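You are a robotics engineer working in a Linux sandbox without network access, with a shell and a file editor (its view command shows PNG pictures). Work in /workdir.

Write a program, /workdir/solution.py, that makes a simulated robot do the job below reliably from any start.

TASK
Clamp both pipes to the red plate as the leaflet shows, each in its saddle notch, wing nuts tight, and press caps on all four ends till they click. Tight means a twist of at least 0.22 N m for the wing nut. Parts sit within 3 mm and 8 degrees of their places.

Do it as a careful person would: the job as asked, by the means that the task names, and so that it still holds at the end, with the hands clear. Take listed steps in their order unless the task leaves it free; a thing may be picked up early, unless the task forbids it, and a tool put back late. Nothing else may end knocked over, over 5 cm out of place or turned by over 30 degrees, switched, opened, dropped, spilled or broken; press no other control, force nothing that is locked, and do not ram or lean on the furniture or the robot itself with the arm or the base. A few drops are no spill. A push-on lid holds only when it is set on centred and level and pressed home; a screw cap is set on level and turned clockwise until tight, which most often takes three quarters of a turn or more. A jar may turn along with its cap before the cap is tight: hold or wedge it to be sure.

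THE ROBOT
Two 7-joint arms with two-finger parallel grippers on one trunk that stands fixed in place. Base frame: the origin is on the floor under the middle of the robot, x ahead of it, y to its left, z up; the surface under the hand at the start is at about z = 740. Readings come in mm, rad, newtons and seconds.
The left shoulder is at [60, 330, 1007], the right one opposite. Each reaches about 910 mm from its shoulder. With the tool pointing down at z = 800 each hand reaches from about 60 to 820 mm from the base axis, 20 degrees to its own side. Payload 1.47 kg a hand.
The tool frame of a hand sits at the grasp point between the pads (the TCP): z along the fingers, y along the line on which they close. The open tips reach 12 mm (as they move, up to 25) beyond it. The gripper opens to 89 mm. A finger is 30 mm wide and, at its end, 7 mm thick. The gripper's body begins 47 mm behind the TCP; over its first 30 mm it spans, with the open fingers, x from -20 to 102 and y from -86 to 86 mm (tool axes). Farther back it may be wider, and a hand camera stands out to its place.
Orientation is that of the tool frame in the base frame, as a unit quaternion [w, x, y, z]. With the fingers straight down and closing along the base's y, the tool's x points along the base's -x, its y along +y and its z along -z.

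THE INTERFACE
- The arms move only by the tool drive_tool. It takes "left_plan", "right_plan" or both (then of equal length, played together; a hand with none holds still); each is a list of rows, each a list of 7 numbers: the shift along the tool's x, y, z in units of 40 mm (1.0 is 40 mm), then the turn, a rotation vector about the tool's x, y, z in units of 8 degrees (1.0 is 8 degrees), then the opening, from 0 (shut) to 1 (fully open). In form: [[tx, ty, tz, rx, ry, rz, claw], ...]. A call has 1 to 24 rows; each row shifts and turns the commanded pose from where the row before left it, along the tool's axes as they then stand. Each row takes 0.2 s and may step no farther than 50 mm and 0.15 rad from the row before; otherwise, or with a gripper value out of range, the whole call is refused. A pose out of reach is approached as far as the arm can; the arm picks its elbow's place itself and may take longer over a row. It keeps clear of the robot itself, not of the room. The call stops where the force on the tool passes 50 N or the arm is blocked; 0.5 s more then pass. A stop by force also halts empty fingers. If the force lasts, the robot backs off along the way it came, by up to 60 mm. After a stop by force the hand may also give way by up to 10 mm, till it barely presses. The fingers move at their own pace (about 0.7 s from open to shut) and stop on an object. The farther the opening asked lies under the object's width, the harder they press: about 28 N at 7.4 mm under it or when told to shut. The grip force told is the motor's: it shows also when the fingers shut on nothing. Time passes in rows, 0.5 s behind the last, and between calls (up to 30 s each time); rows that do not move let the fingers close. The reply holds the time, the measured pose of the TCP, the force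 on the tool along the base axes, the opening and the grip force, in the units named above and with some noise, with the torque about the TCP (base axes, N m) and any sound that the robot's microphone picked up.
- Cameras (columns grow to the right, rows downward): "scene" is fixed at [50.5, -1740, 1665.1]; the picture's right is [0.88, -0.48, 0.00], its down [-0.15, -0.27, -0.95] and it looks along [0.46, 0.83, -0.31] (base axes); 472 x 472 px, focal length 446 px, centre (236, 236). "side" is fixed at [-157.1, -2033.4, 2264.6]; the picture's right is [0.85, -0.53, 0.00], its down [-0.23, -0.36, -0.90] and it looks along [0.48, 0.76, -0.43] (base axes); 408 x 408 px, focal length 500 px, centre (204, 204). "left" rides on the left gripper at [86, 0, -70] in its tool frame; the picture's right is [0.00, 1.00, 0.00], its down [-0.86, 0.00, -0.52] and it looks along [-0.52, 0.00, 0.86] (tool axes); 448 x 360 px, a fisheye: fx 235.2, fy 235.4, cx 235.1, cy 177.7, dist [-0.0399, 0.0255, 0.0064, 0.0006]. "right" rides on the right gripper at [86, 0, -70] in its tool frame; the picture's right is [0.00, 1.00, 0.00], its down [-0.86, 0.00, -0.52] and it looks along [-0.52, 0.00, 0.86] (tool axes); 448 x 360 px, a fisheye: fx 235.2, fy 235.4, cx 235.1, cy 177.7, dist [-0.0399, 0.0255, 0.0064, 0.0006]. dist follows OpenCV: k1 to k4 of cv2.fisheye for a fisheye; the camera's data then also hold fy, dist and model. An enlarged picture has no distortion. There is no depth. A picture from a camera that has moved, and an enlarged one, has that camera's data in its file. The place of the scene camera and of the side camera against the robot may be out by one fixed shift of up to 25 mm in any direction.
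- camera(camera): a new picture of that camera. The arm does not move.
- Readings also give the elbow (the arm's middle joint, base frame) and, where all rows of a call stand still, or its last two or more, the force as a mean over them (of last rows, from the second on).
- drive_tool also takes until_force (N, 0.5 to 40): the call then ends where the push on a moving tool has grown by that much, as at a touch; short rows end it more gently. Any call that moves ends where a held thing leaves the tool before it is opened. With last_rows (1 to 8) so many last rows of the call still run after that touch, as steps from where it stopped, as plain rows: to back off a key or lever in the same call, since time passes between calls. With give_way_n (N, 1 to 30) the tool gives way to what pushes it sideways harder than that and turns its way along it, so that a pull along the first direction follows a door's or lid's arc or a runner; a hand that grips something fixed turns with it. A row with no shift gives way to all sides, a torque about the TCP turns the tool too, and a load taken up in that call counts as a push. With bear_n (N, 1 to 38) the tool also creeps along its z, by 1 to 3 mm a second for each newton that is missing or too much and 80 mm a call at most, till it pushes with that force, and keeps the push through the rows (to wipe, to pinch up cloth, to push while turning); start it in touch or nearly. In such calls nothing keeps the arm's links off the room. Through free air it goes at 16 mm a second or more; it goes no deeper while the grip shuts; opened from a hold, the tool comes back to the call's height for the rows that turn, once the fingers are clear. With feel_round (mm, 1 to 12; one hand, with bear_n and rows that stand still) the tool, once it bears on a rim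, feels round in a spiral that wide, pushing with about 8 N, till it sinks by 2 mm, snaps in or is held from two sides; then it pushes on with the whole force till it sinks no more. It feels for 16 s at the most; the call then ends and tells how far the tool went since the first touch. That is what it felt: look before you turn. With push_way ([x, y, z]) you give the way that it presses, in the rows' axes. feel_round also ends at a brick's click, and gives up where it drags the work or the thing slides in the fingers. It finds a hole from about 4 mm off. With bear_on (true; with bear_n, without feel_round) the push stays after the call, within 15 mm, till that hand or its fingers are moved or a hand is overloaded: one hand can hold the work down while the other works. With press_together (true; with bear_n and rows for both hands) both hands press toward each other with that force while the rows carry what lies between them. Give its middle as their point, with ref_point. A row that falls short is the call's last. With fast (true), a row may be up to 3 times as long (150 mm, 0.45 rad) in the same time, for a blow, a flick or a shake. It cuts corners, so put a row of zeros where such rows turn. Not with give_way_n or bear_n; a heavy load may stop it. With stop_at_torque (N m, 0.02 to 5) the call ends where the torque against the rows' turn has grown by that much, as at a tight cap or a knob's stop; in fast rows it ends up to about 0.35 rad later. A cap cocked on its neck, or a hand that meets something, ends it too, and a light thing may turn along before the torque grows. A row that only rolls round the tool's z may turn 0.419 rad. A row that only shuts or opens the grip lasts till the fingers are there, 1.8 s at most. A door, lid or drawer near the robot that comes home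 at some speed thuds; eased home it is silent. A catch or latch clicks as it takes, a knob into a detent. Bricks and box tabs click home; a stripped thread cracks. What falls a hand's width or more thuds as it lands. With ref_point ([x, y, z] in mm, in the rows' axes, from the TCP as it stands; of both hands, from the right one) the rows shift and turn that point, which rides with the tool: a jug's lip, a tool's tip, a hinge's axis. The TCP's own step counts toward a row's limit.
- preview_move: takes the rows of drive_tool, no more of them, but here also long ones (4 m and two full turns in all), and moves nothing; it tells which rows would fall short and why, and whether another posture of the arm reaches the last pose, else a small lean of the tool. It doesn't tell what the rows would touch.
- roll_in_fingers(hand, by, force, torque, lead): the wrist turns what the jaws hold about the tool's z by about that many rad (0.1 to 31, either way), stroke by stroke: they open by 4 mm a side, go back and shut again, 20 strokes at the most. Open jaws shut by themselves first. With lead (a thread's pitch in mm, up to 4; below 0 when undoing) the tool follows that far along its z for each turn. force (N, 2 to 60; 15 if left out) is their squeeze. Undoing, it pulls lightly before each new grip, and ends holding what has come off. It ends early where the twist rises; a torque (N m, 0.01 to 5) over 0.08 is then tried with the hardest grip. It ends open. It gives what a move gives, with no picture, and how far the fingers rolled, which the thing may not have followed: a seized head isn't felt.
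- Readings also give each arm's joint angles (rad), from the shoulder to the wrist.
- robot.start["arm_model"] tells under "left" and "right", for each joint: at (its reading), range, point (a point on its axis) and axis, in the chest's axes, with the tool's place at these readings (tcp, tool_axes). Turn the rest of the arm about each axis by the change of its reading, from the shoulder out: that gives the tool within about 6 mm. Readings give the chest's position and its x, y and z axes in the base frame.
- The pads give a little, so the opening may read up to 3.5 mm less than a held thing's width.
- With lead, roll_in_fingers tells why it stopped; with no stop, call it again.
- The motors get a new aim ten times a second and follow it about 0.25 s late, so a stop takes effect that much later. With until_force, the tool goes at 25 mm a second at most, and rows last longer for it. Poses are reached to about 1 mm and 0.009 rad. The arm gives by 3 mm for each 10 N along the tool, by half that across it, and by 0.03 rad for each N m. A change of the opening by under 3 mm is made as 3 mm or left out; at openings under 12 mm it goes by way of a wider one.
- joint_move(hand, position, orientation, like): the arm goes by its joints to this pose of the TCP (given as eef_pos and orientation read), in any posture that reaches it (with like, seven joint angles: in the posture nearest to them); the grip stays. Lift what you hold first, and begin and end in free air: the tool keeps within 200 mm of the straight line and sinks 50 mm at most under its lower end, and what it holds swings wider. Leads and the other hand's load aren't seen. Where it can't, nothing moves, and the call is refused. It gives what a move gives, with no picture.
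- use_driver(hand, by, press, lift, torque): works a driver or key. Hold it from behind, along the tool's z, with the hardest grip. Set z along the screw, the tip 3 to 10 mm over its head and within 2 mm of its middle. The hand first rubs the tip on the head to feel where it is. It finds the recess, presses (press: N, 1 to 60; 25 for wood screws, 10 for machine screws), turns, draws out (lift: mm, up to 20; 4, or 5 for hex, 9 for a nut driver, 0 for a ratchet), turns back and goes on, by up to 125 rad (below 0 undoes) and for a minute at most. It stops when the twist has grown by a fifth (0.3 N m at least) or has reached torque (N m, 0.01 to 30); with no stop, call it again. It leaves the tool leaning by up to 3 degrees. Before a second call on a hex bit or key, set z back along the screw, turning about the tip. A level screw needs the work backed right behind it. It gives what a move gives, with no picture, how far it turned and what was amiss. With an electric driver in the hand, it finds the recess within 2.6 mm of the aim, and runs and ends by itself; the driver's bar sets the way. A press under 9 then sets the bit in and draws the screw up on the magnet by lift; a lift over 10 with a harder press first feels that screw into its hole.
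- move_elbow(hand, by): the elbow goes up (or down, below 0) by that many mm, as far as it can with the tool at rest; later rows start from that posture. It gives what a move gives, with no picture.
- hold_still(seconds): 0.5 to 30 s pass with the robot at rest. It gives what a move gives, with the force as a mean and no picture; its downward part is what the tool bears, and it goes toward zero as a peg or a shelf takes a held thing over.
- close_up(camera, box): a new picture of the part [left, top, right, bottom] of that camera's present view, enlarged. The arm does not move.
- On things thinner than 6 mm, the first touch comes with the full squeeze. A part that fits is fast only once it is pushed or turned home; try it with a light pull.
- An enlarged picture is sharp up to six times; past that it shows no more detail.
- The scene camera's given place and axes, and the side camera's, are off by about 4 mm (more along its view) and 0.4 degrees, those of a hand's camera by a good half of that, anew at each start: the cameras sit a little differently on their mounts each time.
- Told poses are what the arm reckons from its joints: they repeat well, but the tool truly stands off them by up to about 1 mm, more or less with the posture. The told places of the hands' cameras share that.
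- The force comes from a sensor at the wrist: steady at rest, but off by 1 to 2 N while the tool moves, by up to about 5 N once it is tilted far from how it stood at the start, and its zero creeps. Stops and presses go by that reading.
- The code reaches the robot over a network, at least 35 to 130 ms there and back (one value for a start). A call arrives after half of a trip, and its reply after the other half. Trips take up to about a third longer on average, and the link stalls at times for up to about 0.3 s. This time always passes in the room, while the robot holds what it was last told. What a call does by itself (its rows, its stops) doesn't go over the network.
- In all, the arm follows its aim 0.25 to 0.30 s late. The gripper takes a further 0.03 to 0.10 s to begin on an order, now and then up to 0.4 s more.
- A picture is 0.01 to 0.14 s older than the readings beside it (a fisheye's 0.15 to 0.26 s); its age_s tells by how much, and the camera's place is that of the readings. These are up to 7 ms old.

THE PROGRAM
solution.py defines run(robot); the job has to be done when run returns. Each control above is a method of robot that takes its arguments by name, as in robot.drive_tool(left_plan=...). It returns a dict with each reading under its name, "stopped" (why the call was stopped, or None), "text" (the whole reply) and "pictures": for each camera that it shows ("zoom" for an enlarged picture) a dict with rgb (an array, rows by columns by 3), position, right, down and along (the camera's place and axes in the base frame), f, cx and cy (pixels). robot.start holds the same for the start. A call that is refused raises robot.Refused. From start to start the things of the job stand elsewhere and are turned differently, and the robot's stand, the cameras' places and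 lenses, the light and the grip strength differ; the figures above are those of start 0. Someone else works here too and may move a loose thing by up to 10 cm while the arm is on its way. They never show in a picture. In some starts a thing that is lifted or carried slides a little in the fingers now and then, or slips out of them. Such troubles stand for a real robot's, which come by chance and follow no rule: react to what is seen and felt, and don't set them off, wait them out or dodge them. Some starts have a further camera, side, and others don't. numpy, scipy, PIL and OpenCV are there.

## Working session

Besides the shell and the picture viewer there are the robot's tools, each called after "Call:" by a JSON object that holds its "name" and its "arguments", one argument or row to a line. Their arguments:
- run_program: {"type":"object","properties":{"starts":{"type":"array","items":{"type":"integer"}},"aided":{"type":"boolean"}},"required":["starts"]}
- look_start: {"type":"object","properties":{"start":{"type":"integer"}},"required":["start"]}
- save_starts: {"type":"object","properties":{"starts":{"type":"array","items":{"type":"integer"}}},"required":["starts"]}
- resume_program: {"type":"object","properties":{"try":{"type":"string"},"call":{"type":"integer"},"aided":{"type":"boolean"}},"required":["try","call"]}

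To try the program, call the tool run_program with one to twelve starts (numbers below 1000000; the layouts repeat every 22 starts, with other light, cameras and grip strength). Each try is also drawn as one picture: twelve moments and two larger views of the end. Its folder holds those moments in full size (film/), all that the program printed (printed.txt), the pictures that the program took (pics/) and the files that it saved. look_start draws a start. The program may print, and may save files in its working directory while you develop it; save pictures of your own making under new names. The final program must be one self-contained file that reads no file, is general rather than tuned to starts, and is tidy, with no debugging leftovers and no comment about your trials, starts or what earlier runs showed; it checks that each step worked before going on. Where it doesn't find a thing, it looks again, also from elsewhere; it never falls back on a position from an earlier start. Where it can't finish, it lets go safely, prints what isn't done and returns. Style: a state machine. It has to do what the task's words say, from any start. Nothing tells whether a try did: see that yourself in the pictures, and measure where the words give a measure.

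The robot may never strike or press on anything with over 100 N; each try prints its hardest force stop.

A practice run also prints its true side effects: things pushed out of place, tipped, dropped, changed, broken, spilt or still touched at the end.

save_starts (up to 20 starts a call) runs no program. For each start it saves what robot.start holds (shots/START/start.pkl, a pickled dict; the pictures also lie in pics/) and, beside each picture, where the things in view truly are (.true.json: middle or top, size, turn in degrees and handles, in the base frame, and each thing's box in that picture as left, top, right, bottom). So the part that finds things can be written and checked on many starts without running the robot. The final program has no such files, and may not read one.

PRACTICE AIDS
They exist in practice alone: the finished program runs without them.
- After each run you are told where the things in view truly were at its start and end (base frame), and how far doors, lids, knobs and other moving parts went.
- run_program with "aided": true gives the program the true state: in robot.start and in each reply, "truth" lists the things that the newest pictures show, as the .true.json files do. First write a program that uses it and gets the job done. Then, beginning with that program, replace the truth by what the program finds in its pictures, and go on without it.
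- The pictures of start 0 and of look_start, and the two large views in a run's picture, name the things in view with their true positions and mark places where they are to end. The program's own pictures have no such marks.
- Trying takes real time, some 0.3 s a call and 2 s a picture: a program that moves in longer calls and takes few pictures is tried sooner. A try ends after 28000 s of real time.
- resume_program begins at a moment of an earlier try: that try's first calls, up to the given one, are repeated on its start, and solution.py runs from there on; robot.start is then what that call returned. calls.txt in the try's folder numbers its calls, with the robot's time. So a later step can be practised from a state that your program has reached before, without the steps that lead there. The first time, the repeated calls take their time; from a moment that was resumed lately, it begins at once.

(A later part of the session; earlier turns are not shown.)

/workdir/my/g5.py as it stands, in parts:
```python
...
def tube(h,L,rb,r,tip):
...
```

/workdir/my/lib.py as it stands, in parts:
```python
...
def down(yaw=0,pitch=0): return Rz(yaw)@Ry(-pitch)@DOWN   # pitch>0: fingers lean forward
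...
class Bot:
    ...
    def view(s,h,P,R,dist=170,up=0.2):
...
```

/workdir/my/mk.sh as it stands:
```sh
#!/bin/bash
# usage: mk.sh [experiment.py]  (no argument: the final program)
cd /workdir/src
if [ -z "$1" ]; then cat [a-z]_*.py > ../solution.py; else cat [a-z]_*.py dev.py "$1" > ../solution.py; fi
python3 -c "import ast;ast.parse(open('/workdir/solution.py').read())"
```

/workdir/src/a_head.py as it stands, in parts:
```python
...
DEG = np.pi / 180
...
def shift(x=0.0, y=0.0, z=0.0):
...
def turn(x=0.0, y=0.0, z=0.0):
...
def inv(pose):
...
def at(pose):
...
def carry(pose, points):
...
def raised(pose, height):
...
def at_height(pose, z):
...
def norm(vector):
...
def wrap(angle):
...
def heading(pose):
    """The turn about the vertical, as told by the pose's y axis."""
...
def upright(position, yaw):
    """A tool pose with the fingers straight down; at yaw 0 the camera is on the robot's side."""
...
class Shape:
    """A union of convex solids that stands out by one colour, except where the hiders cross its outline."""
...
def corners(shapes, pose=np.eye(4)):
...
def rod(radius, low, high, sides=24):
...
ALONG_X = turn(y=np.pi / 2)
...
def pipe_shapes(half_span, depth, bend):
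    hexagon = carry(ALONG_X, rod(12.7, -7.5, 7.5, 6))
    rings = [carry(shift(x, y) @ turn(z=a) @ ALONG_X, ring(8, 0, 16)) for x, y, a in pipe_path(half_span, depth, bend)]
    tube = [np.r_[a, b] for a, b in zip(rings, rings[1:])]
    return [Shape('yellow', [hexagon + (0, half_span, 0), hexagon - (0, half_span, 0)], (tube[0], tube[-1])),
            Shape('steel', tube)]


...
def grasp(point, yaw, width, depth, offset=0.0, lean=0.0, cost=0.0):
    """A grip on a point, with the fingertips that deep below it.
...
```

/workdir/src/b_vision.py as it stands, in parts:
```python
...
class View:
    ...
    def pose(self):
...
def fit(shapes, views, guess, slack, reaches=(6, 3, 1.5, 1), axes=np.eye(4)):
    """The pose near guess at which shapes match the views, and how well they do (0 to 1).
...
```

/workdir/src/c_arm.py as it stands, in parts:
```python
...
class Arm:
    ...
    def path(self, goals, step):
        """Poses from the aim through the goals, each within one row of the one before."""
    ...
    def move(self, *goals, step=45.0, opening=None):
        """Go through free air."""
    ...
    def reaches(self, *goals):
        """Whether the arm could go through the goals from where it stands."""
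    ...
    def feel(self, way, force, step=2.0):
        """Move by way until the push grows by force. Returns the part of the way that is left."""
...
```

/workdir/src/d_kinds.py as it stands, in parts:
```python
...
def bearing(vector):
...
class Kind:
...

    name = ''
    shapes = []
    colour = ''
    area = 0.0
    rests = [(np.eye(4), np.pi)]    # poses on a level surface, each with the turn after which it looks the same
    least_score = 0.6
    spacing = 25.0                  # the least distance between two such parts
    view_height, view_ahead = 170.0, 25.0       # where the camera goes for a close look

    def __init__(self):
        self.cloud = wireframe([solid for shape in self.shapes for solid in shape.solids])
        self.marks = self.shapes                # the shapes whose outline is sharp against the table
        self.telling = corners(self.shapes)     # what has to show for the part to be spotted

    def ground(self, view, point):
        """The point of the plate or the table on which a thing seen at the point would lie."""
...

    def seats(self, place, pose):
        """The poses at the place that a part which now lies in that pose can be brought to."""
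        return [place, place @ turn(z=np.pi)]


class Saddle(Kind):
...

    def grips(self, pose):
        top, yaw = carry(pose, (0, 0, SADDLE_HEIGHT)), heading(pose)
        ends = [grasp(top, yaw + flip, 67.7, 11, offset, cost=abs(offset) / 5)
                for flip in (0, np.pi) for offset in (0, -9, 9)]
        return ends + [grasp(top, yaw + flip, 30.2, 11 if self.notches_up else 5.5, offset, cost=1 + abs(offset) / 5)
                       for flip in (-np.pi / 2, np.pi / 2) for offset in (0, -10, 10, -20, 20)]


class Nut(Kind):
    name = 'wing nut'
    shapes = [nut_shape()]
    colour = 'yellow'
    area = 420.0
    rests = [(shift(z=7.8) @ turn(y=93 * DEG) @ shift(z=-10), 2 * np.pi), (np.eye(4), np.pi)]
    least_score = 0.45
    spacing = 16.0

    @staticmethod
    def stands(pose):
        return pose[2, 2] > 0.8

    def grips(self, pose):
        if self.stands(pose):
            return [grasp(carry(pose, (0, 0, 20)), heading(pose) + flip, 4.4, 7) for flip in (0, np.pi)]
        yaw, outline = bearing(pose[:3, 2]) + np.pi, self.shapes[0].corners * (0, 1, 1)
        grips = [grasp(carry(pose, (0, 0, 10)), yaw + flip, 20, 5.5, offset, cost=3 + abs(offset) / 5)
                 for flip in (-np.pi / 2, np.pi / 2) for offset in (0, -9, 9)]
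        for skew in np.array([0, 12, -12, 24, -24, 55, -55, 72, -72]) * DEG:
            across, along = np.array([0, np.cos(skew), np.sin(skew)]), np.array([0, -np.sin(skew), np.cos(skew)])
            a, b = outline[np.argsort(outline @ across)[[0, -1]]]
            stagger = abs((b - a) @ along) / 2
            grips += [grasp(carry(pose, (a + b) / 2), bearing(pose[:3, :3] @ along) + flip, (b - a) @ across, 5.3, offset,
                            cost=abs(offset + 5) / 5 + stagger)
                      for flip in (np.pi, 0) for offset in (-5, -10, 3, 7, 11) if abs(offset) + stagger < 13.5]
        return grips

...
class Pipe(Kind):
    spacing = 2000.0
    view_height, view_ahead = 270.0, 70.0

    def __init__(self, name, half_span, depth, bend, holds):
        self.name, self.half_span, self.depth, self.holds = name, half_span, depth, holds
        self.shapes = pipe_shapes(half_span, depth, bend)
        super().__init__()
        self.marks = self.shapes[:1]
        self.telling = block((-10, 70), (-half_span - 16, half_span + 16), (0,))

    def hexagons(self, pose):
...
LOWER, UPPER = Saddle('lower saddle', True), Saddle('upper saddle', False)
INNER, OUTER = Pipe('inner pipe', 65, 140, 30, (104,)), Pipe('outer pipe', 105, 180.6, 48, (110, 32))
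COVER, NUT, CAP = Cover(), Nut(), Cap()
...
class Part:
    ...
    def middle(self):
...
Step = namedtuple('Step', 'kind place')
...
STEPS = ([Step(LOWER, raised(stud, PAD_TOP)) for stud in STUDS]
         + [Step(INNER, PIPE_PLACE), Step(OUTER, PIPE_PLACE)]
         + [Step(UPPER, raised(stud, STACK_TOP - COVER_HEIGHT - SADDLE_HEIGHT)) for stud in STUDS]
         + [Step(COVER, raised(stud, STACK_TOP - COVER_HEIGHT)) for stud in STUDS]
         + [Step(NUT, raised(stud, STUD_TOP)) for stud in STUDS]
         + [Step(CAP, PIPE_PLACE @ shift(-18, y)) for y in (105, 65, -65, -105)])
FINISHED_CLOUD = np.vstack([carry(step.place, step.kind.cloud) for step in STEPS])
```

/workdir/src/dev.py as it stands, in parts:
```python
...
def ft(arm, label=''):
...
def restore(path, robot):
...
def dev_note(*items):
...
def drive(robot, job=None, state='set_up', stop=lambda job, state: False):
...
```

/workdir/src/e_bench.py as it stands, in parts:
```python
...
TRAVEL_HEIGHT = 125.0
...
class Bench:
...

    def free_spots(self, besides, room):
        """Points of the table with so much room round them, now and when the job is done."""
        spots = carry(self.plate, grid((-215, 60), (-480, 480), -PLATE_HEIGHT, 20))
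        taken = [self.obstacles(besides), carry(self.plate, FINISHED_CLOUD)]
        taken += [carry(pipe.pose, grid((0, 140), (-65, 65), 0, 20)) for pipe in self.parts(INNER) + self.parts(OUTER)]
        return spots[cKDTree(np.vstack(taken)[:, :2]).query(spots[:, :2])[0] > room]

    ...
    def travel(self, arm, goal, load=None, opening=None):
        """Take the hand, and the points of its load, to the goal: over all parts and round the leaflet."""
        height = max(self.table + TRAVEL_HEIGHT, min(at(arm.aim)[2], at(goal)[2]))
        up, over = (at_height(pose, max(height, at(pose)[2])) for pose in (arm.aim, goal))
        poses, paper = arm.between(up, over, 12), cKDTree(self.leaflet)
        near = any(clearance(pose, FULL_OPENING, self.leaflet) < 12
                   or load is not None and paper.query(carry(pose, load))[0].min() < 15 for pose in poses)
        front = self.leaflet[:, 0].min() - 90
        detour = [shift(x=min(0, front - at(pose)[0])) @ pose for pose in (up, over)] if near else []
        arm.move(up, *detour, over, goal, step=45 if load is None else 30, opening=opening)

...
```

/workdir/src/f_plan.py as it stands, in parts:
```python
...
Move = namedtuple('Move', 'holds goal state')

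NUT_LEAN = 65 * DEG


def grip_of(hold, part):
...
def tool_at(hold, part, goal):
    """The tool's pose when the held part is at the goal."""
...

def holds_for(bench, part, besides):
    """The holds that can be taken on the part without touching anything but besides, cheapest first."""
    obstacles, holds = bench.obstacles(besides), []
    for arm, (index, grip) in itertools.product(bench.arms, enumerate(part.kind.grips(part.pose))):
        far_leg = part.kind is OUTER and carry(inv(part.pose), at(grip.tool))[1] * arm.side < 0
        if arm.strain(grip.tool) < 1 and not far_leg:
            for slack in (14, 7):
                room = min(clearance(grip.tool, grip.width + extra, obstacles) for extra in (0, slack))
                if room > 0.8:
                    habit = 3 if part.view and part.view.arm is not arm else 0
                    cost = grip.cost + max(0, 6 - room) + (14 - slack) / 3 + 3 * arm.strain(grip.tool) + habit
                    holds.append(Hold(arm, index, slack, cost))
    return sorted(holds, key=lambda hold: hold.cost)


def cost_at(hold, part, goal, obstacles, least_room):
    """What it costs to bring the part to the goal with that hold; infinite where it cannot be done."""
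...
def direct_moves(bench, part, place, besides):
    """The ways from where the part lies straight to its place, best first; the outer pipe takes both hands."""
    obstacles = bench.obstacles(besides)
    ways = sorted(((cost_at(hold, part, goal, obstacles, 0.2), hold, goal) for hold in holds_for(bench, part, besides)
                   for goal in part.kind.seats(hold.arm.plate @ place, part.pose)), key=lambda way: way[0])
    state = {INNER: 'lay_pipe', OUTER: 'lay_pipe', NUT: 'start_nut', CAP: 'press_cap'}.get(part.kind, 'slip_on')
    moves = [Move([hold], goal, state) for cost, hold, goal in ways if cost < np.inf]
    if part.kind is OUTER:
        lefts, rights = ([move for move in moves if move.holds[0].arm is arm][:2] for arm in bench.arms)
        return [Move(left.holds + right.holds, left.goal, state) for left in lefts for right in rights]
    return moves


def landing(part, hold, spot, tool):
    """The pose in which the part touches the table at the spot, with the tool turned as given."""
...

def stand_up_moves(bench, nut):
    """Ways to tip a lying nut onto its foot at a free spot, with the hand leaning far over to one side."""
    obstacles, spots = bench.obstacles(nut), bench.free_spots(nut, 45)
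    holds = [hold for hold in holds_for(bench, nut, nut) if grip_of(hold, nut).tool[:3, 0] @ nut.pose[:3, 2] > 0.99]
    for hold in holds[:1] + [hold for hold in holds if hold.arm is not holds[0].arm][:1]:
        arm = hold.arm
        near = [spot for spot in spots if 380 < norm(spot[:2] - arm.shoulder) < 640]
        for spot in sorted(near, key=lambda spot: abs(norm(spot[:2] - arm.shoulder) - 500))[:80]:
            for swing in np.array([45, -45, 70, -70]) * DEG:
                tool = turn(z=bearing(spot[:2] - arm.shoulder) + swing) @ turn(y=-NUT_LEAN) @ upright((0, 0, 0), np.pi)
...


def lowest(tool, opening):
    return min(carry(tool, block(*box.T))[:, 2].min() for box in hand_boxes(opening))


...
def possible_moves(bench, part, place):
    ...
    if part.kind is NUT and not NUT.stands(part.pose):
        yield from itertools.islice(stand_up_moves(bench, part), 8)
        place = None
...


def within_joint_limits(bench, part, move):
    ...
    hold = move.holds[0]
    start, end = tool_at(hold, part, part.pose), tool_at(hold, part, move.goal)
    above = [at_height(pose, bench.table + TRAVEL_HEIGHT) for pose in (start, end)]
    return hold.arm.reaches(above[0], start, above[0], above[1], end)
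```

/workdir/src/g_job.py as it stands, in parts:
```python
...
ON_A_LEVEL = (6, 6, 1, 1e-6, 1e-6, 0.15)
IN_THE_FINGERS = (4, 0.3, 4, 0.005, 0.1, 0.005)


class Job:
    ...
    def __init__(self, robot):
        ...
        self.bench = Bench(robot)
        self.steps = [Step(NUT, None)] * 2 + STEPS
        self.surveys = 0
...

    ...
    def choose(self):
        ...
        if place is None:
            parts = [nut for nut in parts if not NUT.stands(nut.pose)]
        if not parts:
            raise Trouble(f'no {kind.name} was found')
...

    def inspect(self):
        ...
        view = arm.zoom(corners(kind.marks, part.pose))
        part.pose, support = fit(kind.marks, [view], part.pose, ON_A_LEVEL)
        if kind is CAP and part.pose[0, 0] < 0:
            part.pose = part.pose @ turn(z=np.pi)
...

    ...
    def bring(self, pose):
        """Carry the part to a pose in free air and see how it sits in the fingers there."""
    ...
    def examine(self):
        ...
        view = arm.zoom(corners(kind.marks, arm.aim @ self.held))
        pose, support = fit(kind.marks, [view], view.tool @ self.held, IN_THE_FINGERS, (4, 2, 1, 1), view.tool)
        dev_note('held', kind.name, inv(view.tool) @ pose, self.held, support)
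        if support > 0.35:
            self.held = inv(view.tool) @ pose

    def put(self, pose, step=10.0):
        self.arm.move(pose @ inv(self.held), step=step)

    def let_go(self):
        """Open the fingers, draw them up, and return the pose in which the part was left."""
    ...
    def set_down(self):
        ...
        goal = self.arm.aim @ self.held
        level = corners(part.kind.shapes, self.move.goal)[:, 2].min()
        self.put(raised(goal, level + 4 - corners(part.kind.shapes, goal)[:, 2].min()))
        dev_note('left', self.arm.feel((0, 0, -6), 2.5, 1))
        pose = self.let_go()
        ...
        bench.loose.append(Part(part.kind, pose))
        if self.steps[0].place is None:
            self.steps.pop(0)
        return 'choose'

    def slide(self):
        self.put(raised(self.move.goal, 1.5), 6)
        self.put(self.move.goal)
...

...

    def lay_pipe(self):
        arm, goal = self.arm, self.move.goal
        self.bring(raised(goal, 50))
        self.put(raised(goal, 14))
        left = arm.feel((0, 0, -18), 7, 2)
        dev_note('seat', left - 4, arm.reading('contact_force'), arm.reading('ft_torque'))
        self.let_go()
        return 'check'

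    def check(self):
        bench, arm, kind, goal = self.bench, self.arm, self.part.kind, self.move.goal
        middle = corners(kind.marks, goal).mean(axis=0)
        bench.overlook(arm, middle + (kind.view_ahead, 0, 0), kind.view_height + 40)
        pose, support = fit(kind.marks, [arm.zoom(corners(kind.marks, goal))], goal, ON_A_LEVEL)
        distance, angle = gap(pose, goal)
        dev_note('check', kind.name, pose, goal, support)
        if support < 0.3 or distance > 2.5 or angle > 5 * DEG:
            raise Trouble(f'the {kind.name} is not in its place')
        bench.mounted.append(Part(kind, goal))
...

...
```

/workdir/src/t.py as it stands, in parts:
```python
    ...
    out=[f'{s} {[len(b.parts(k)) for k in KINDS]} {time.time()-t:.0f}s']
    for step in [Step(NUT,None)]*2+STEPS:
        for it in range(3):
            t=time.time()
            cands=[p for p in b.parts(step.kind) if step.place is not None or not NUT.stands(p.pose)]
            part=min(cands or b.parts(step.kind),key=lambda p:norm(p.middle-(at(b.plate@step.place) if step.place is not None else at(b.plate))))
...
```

View /workdir/my/a.png

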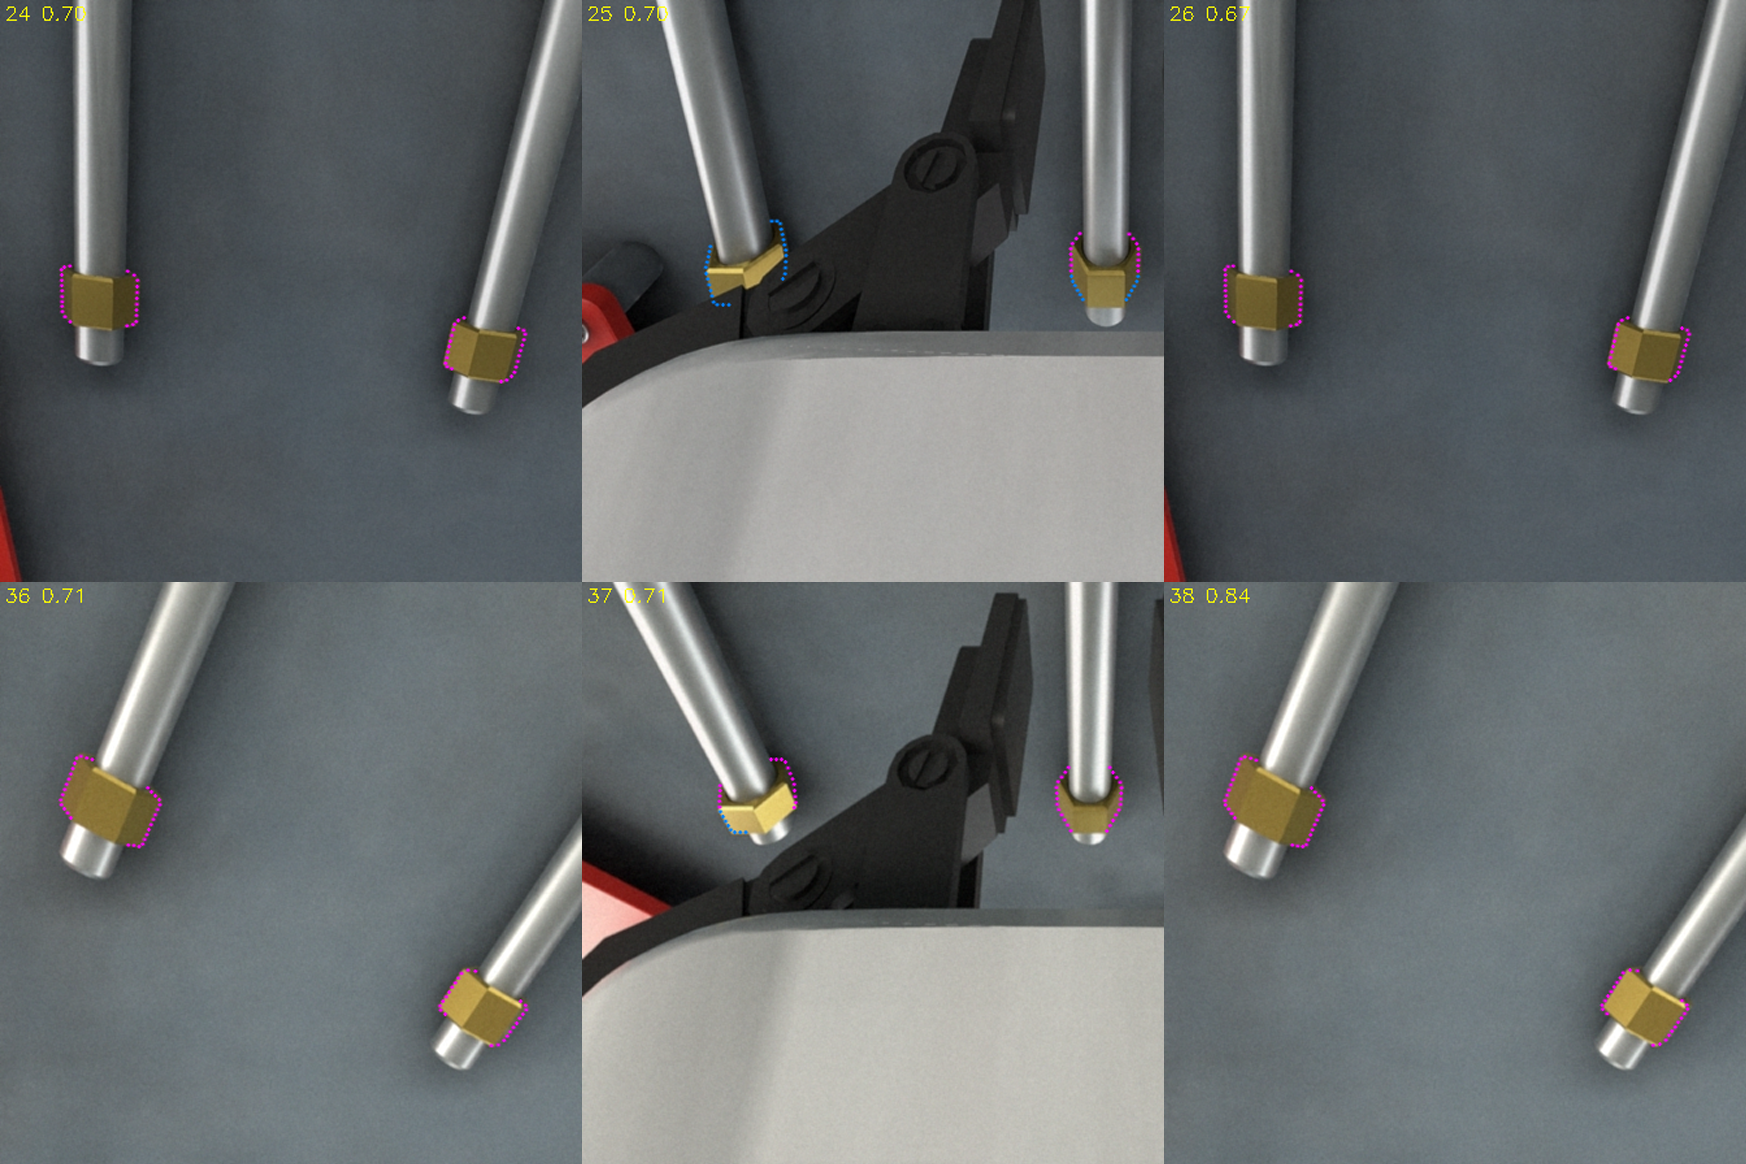

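```bash
cd /workdir/src; python3 - <<'E'
def sub(p,*pairs):
    s=open(p).read()
    for a,b in zip(pairs[::2],pairs[1::2]):
        assert s.count(a)==1,(p,a,s.count(a))
        s=s.replace(a,b)
    open(p,'w').write(s)
open('/workdir/my/ed.py','w').write('''def sub(p,*pairs):
    p='/workdir/src/'+p; s=open(p).read()
    for a,b in zip(pairs[::2],pairs[1::2]):
        assert s.count(a)==1,(p,a,s.count(a))
        s=s.replace(a,b)
    open(p,'w').write(s)
def between(p,a,b,new):
    p='/workdir/src/'+p; s=open(p).read()
    assert s.count(a)==1,(p,a,s.count(a))
    i=s.index(a); j=len(s) if b is None else s.index(b,i+1)
    open(p,'w').write(s[:i]+new+s[j:])
''')
import sys; sys.path.insert(0,'/workdir/my')
from ed import *
sub('a_head.py','''    tube = [np.r_[a, b] for a, b in zip(rings, rings[1:])]
    return [Shape('yellow', [hexagon + (0, half_span, 0), hexagon - (0, half_span, 0)], (tube[0], tube[-1])),
            Shape('steel', tube)]
''','''    leg, aside = carry(ALONG_X, rod(8, 7.5, 60)), np.array([0, half_span, 0])
    return [Shape('yellow', [hexagon + aside, hexagon - aside], [leg + aside, leg - aside]),
            Shape('steel', [np.r_[a, b] for a, b in zip(rings, rings[1:])])]
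''')
sub('d_kinds.py','''    def seats(self, place, pose):
        """The poses at the place''','''    def variants(self, pose):
        """The poses that a part spotted in that pose may really have."""
        return [pose]

    def underside(self, pose):
        return corners(self.shapes, pose)[:, 2].min()

    def seats(self, place, pose):
        """The poses at the place''',
'''    rests = [(shift(z=7.8) @ turn(y=93 * DEG) @ shift(z=-10), 2 * np.pi), (np.eye(4), np.pi)]
''','''    on_hub, on_wings = (shift(z=z) @ turn(y=tilt * DEG) @ shift(z=-10) for z, tilt in ((7.5, 92), (6.8, 122)))
    rests = [(on_hub, 2 * np.pi), (np.eye(4), np.pi)]
''',
'''    def grips(self, pose):
        if self.stands(pose):
''','''    def variants(self, pose):
        if self.stands(pose):
            return [pose]
        ground = shift(*carry(pose, (0, 0, 10))[:2], self.underside(pose) + 0.5) @ turn(z=bearing(pose[:3, 2]))
        return [ground @ self.on_hub, ground @ self.on_wings]

    def grips(self, pose):
        if self.stands(pose):
''',
'''        grips = [grasp(carry(pose, (0, 0, 10)), yaw + flip, 20, 5.5, offset, cost=3 + abs(offset) / 5)
''','''        tips = self.underside(pose) + 2.6
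        grips = [grasp((*carry(pose, (0, 0, 10))[:2], tips), yaw + flip, 20, 0, offset, cost=3 + abs(offset) / 5)
''',
'''            grips += [grasp(carry(pose, (a + b) / 2), bearing(pose[:3, :3] @ along) + flip, (b - a) @ across, 5.3, offset,
                            cost=abs(offset + 5) / 5 + stagger)
''','''            middle = (*carry(pose, (a + b) / 2)[:2], tips)
            grips += [grasp(middle, bearing(pose[:3, :3] @ along) + flip, (b - a) @ across, 0, offset,
                            cost=abs(offset + 5) / 5 + stagger)
''',
"Pipe('inner pipe', 65, 140, 30, (104,))","Pipe('inner pipe', 65, 140, 30, (36,))")
sub('e_bench.py','''        height = max(self.table + TRAVEL_HEIGHT, min(at(arm.aim)[2], at(goal)[2]))
''','''        hang = 0 if load is None else max(at(pose)[2] - carry(pose, load)[:, 2].min() - 30 for pose in (arm.aim, goal))
        height = max(self.table + TRAVEL_HEIGHT + max(hang, 0), min(at(arm.aim)[2], at(goal)[2]))
''')
sub('f_plan.py','''NUT_LEAN = 65 * DEG
''','''NUT_LEAN = 65 * DEG
PIPE_TILT = 70 * DEG
''',
'''def holds_for(''','''def tipped(hold, pipe, pose, angle=PIPE_TILT):
    """The pose with the held leg swung up round the other one: so tipped, a pipe does not turn in one hand."""
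    side = np.sign(carry(inv(pipe.pose), at(grip_of(hold, pipe).tool))[1])
    free_leg = shift(y=-side * pipe.kind.half_span)
    return pose @ free_leg @ turn(x=side * angle) @ inv(free_leg)


def holds_for(''',
'''    ways = sorted(((cost_at(hold, part, goal, obstacles, 0.2), hold, goal) for hold in holds_for(bench, part, besides)
                   for goal in part.kind.seats(hold.arm.plate @ place, part.pose)), key=lambda way: way[0])
''','''
    def cost(hold, goal):
        poses = [goal] + [tipped(hold, part, pose) for pose in (part.pose, goal) if part.kind is INNER]
        return max(cost_at(hold, part, pose, obstacles, 0.2) for pose in poses)

    ways = sorted(((cost(hold, goal), hold, goal) for hold in holds_for(bench, part, besides)
                   for goal in part.kind.seats(hold.arm.plate @ place, part.pose)), key=lambda way: way[0])
''',
'''    moves = [Move([hold], goal, state) for cost, hold, goal in ways if cost < np.inf]
''','''    moves = [Move([hold], goal, state) for total, hold, goal in ways if total < np.inf]
''')
between('f_plan.py','def stand_up_moves','def lowest(','''def tipping_moves(bench, nut):
    """Ways to tip a nut from its wings onto its hub, or from there onto its foot, by leaning the hand over."""
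    obstacles, spots = bench.obstacles(nut), bench.free_spots(nut, 45)
    tilt = np.arccos(nut.pose[2, 2])
    leaning = turn(y=-NUT_LEAN if tilt < 107 * DEG else 96 * DEG - tilt) @ upright((0, 0, 0), np.pi)
    holds = [hold for hold in holds_for(bench, nut, nut)
             if abs(wrap(heading(grip_of(hold, nut).tool) + np.pi - bearing(nut.pose[:3, 2]))) < 5 * DEG
             and lowest(tool_at(hold, nut, landing(nut, hold, np.zeros(3), leaning)), 38.6) > 1]
    for hold in holds[:1] + [hold for hold in holds if hold.arm is not holds[0].arm][:1]:
        shoulder = hold.arm.shoulder
        near = [spot for spot in spots if 380 < norm(spot[:2] - shoulder) < 640]
        for spot in sorted(near, key=lambda spot: norm(spot[:2] - (430, 0)))[:160:2]:
            for swing in np.array([45, -45, 70, -70]) * DEG:
                goal = landing(nut, hold, spot, turn(z=bearing(spot[:2] - shoulder) + swing) @ leaning)
                if cost_at(hold, nut, goal, obstacles, 12) < np.inf:
                    yield Move([hold], goal, 'set_down')
                    break


''')
sub('f_plan.py','stand_up_moves(bench, part), 8','tipping_moves(bench, part), 8',
'''    start, end = tool_at(hold, part, part.pose), tool_at(hold, part, move.goal)
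    above = [at_height(pose, bench.table + TRAVEL_HEIGHT) for pose in (start, end)]
    return hold.arm.reaches(above[0], start, above[0], above[1], end)
''','''    poses = [part.pose, move.goal]
    if part.kind is INNER and move.state == 'lay_pipe':
        poses[1:1] = [tipped(hold, part, pose) for pose in poses]
    else:
        poses[1:1] = [at_height(pose, bench.table + 100) for pose in poses]
    return hold.arm.reaches(*(tool_at(hold, part, pose) for pose in [raised(part.pose, 100)] + poses))
''')
sub('g_job.py',"[Step(NUT, None)] * 2 + STEPS","[Step(NUT, None)] + STEPS",
"IN_THE_FINGERS = (4, 0.3, 4, 0.005, 0.1, 0.005)\n","",
'''            parts = [nut for nut in parts if not NUT.stands(nut.pose)]
''','''            parts = [nut for nut in parts if bench.in_the_way(nut)]
            if not parts:
                self.steps.pop(0)
                return 'choose'
''',
'''        part.pose, support = fit(kind.marks, [view], part.pose, ON_A_LEVEL)
''','''        fits = [fit(kind.marks, [view], pose, ON_A_LEVEL) for pose in kind.variants(part.pose)]
        part.pose, support = max(fits, key=lambda entry: entry[1])
        if len(fits) > 1: dev_note('variants', *[entry[1] for entry in fits])
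''',
'''        pose, support = fit(kind.marks, [view], view.tool @ self.held, IN_THE_FINGERS, (4, 2, 1, 1), view.tool)
        dev_note('held', kind.name, inv(view.tool) @ pose, self.held, support)
        if support > 0.35:
            self.held = inv(view.tool) @ pose
''','''        pads = shift(z=18)
        marks = [shape.moved(inv(pads) @ self.held) for shape in kind.marks]
        moved, support = fit(marks, [view], view.tool @ pads, kind.play, (4, 2, 1, 1), view.tool)
        dev_note('held', kind.name, inv(view.tool) @ moved, pads, support)
        if support > 0.35:
            self.held = inv(view.tool) @ moved @ inv(pads) @ self.held
''',
'''        level = corners(part.kind.shapes, self.move.goal)[:, 2].min()
        self.put(raised(goal, level + 4 - corners(part.kind.shapes, goal)[:, 2].min()))
''','''        level = part.kind.underside(self.move.goal)
        self.put(raised(goal, level + 4 - part.kind.underside(goal)))
''',
'''        if self.steps[0].place is None:
            self.steps.pop(0)
''','')
between('g_job.py','    def lay_pipe','    def check','''    def lay_pipe(self):
        """Both hands carry the outer pipe level; one hand carries the inner pipe tipped and folds it down."""
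        arm, pipe, hold, goal = self.arm, self.part, self.move.holds[0], self.move.goal
        if arm.partner:
            self.bring(raised(goal, 50))
            self.put(raised(goal, 12))
        else:
            angles = np.linspace(4 * DEG, PIPE_TILT, 9)
            self.put(*(raised(tipped(hold, pipe, pipe.pose, angle), 2) for angle in angles))
            self.bring(raised(tipped(hold, pipe, goal), 45))
            self.put(*(raised(tipped(hold, pipe, goal, angle), 1) for angle in angles[::-1]), raised(goal, 5))
        height = at(arm.aim @ self.held)[2] - at(goal)[2]
        left = arm.feel((0, 0, -height - 4), 7, 2)
        ft(arm, f'    seat {left - 4:.1f}')
        self.let_go()
        return 'check'

''')
sub('g_job.py','''    def put(self, pose, step=10.0):
        self.arm.move(pose @ inv(self.held), step=step)
''','''    def put(self, *poses, step=10.0):
        self.arm.move(*(pose @ inv(self.held) for pose in poses), step=step)
''','raised(self.move.goal, 1.5), 6)','raised(self.move.goal, 1.5), step=6)')
sub('d_kinds.py','''    view_height, view_ahead = 170.0''','''    play = (4, 0.3, 4, 0.005, 0.1, 0.005)       # how far it may shift and turn between the pads
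    view_height, view_ahead = 170.0''',
'''    spacing = 2000.0
''','''    spacing = 2000.0
    play = (4, 0.3, 1, 0.1, 0.03, 0.02)
''')
sub('e_bench.py','''    def free_spots(''','''    def in_the_way(self, part):
        return cKDTree(carry(self.plate, FINISHED_CLOUD)[:, :2]).query(part.middle[:2])[0] < 40

    def free_spots(''')
sub('t.py',"[Step(NUT,None)]*2+STEPS","[Step(NUT,None)]*2+STEPS","if step.place is not None or not NUT.stands(p.pose)]","if step.place is not None or b.in_the_way(p)]\n            if not cands: break")
E
cat > t3.py <<'E'
exec(open('off.py').read())
for r in ('015_start0','015_start1','015_start3','016_start0','016_start1','016_start3'):
    for f in sorted(glob.glob(f'/workdir/runs/{r}/job*.pkl')):
        job,state=restore(f,None)
        if state=='set_down':
            p=job.part
            print(r,f[-8:-4],[(round(s,2),round(at(q@shift(z=10))[2]-job.arm.table,1)) for q,s in [fit(NUT.marks,[p.view],q,ON_A_LEVEL) for q in NUT.variants(p.pose)]])
E
python3 t3.py; (python3 t.py 0 2 3 4 6 & python3 t.py 7 8 10 17 19; wait)
```

```text
015_start0 0130 [(1.0, np.float64(7.9)), (0.6, np.float64(9.1))]
015_start0 0145 [(0.94, np.float64(8.7)), (0.72, np.float64(8.9))]
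015_start1 0069 [(0.87, np.float64(7.2)), (0.59, np.float64(8.8))]
015_start1 0085 [(0.91, np.float64(8.0)), (0.73, np.float64(7.7))]
015_start3 0069 [(0.92, np.float64(8.0)), (0.74, np.float64(7.9))]
015_start3 0087 [(0.93, np.float64(7.9)), (0.59, np.float64(9.3))]
016_start0 0072 [(1.0, np.float64(7.9)), (0.63, np.float64(8.7))]
016_start0 0092 [(0.95, np.float64(8.1)), (0.69, np.float64(7.7))]
016_start1 0070 [(0.87, np.float64(7.6)), (0.58, np.float64(9.2))]
016_start1 0091 [(0.91, np.float64(7.8)), (0.79, np.float64(7.9))]
016_start3 0104 [(0.62, np.float64(7.4)), (0.82, np.float64(6.9))]
016_start3 0121 [(0.5, np.float64(6.5)), (0.78, np.float64(6.7))]
0 [1, 1, 2, 2, 2, 4, 2] 9s win:R1c7>se[392, -37] win:L6c0>se[388, 30] low:L3c0 low:L0c0 inn:R0c0 out:L3c1R10c11 upp:L11c1 upp:L3c0 cov:L0c1 cov:L0c2 win:L1c0 win:R6c0>se[428, -9] win:R1c0 cap:R1c6 cap:R1c4 cap:R1c2 cap:R1c0
2 [1, 1, 2, 2, 2, 4, 2] 9s win:L3c3>se[343, -161] low:L3c0 low:L0c0 inn:R0c0 out:L0c0R9c2 upp:L0c0 upp:R3c0 cov:NONE cov:R4c1 win:L6c0>se[420, 70] win:L1c0 win:L6c0>se[420, 70] win:R1c0 cap:R1c5 cap:R1c7 cap:R1c1 cap:R1c2
3 [1, 1, 2, 2, 2, 4, 2] 8s win:L6c0>se[396, -9] low:L3c0 low:L3c0 inn:R0c1 out:L0c0R10c5 upp:L0c0 upp:L0c0 cov:L0c3 cov:L0c4 win:L1c0 win:L6c1>se[396, -9] win:R1c0 cap:R1c2 cap:R1c2 cap:R1c2 cap:R1c2
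4 [1, 1, 2, 2, 2, 4, 2] 8s win:R3c3>se[442, 7] win:L6c0>se[438, 57] low:L3c0 low:L3c0>se[442, -80] low:R3c0 inn:R0c0 out:L3c1R10c5 upp:L0c0 upp:R3c2 cov:R4c1 cov:R4c1 win:L6c0>se[438, -21] win:L1c0 win:R1c0 cap:R1c1 cap:R1c2 cap:R1c2 cap:R1c1
6 [1, 1, 2, 2, 2, 4, 2] 9s win:L0c3>se[451, 68] low:L0c0 low:L3c0>se[392, -119] low:R6c1 inn:R3c0 out:L3c1R9c2 upp:R3c0 upp:R3c1 cov:R0c1 cov:R0c1 win:L6c0>se[428, 18] win:R1c0 win:R6c0>se[428, 18] win:R1c0 cap:R1c2 cap:R1c2 cap:R1c2 cap:R1c1
7 [1, 1, 2, 2, 2, 4, 2] 9s low:L3c0 low:L3c0 inn:R0c0 out:L0c0R9c4 upp:L0c0 upp:R3c2 cov:NONE cov:R4c5 win:L6c7>se[408, -1] win:L1c0 win:R6c1>se[408, -1] win:R1c0 cap:R1c1 cap:R1c1 cap:R1c4 cap:R1c1
8 [1, 1, 2, 2, 2, 4, 2] 8s win:L4c7>se[364, -13] win:L0c3>se[364, -108] low:L11c1 low:L3c1 inn:R0c0 out:L0c0R9c4 upp:L11c1 upp:L0c0 cov:R4c1 cov:R4c1 win:L6c0>se[360, -1] win:L1c0 win:R6c0>se[399, -40] win:R1c0 cap:R1c3 cap:R1c3 cap:R1c2 cap:R1c1
10 [1, 1, 2, 2, 2, 4, 2] 8s low:L0c0 low:L0c0 inn:R0c1 out:L0c0>sl[531, 241] out:L0c0R9c4 upp:L13c3 upp:R0c2 cov:L0c4 cov:R4c1 win:R6c1>se[408, 0] win:L1c0 win:L6c0>se[408, 0] win:R1c0 cap:R1c3 cap:R1c2 cap:R1c3 cap:R1c2
17 [1, 1, 2, 2, 2, 4, 2] 8s win:R41c9>se[400, 25] win:R49c10>se[398, -63] low:L3c0 low:L3c0>se[452, 67] low:R3c0 inn:R4c2 out:L3c1R9c3 upp:R15c10 upp:R3c2 cov:R4c0 cov:R0c1 win:R6c1>se[409, 9] win:R1c0 win:L6c0>se[409, 8] win:R1c0 cap:R1c2 cap:R1c3 cap:R1c4 cap:R1c1
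19 [1, 1, 2, 2, 2, 4, 2] 9s win:NONE low:L6c1 low:L0c0 inn:R0c0 out:L0c0R10c5 upp:L0c0 upp:L0c0 cov:L0c0 cov:L0c2 win:L6c2>se[397, -9] win:L1c0 cap:R1c4 cap:R1c3 cap:R1c4 cap:R1c1
```

```bash
cd /workdir/src; cat > x5.py <<'E'
@guarded
def run(robot):
    drive(robot, stop=lambda job, state: state == 'start_nut' or job.troubles >= 2)
E
bash ../my/mk.sh x5.py
```

```text
(no output)
```

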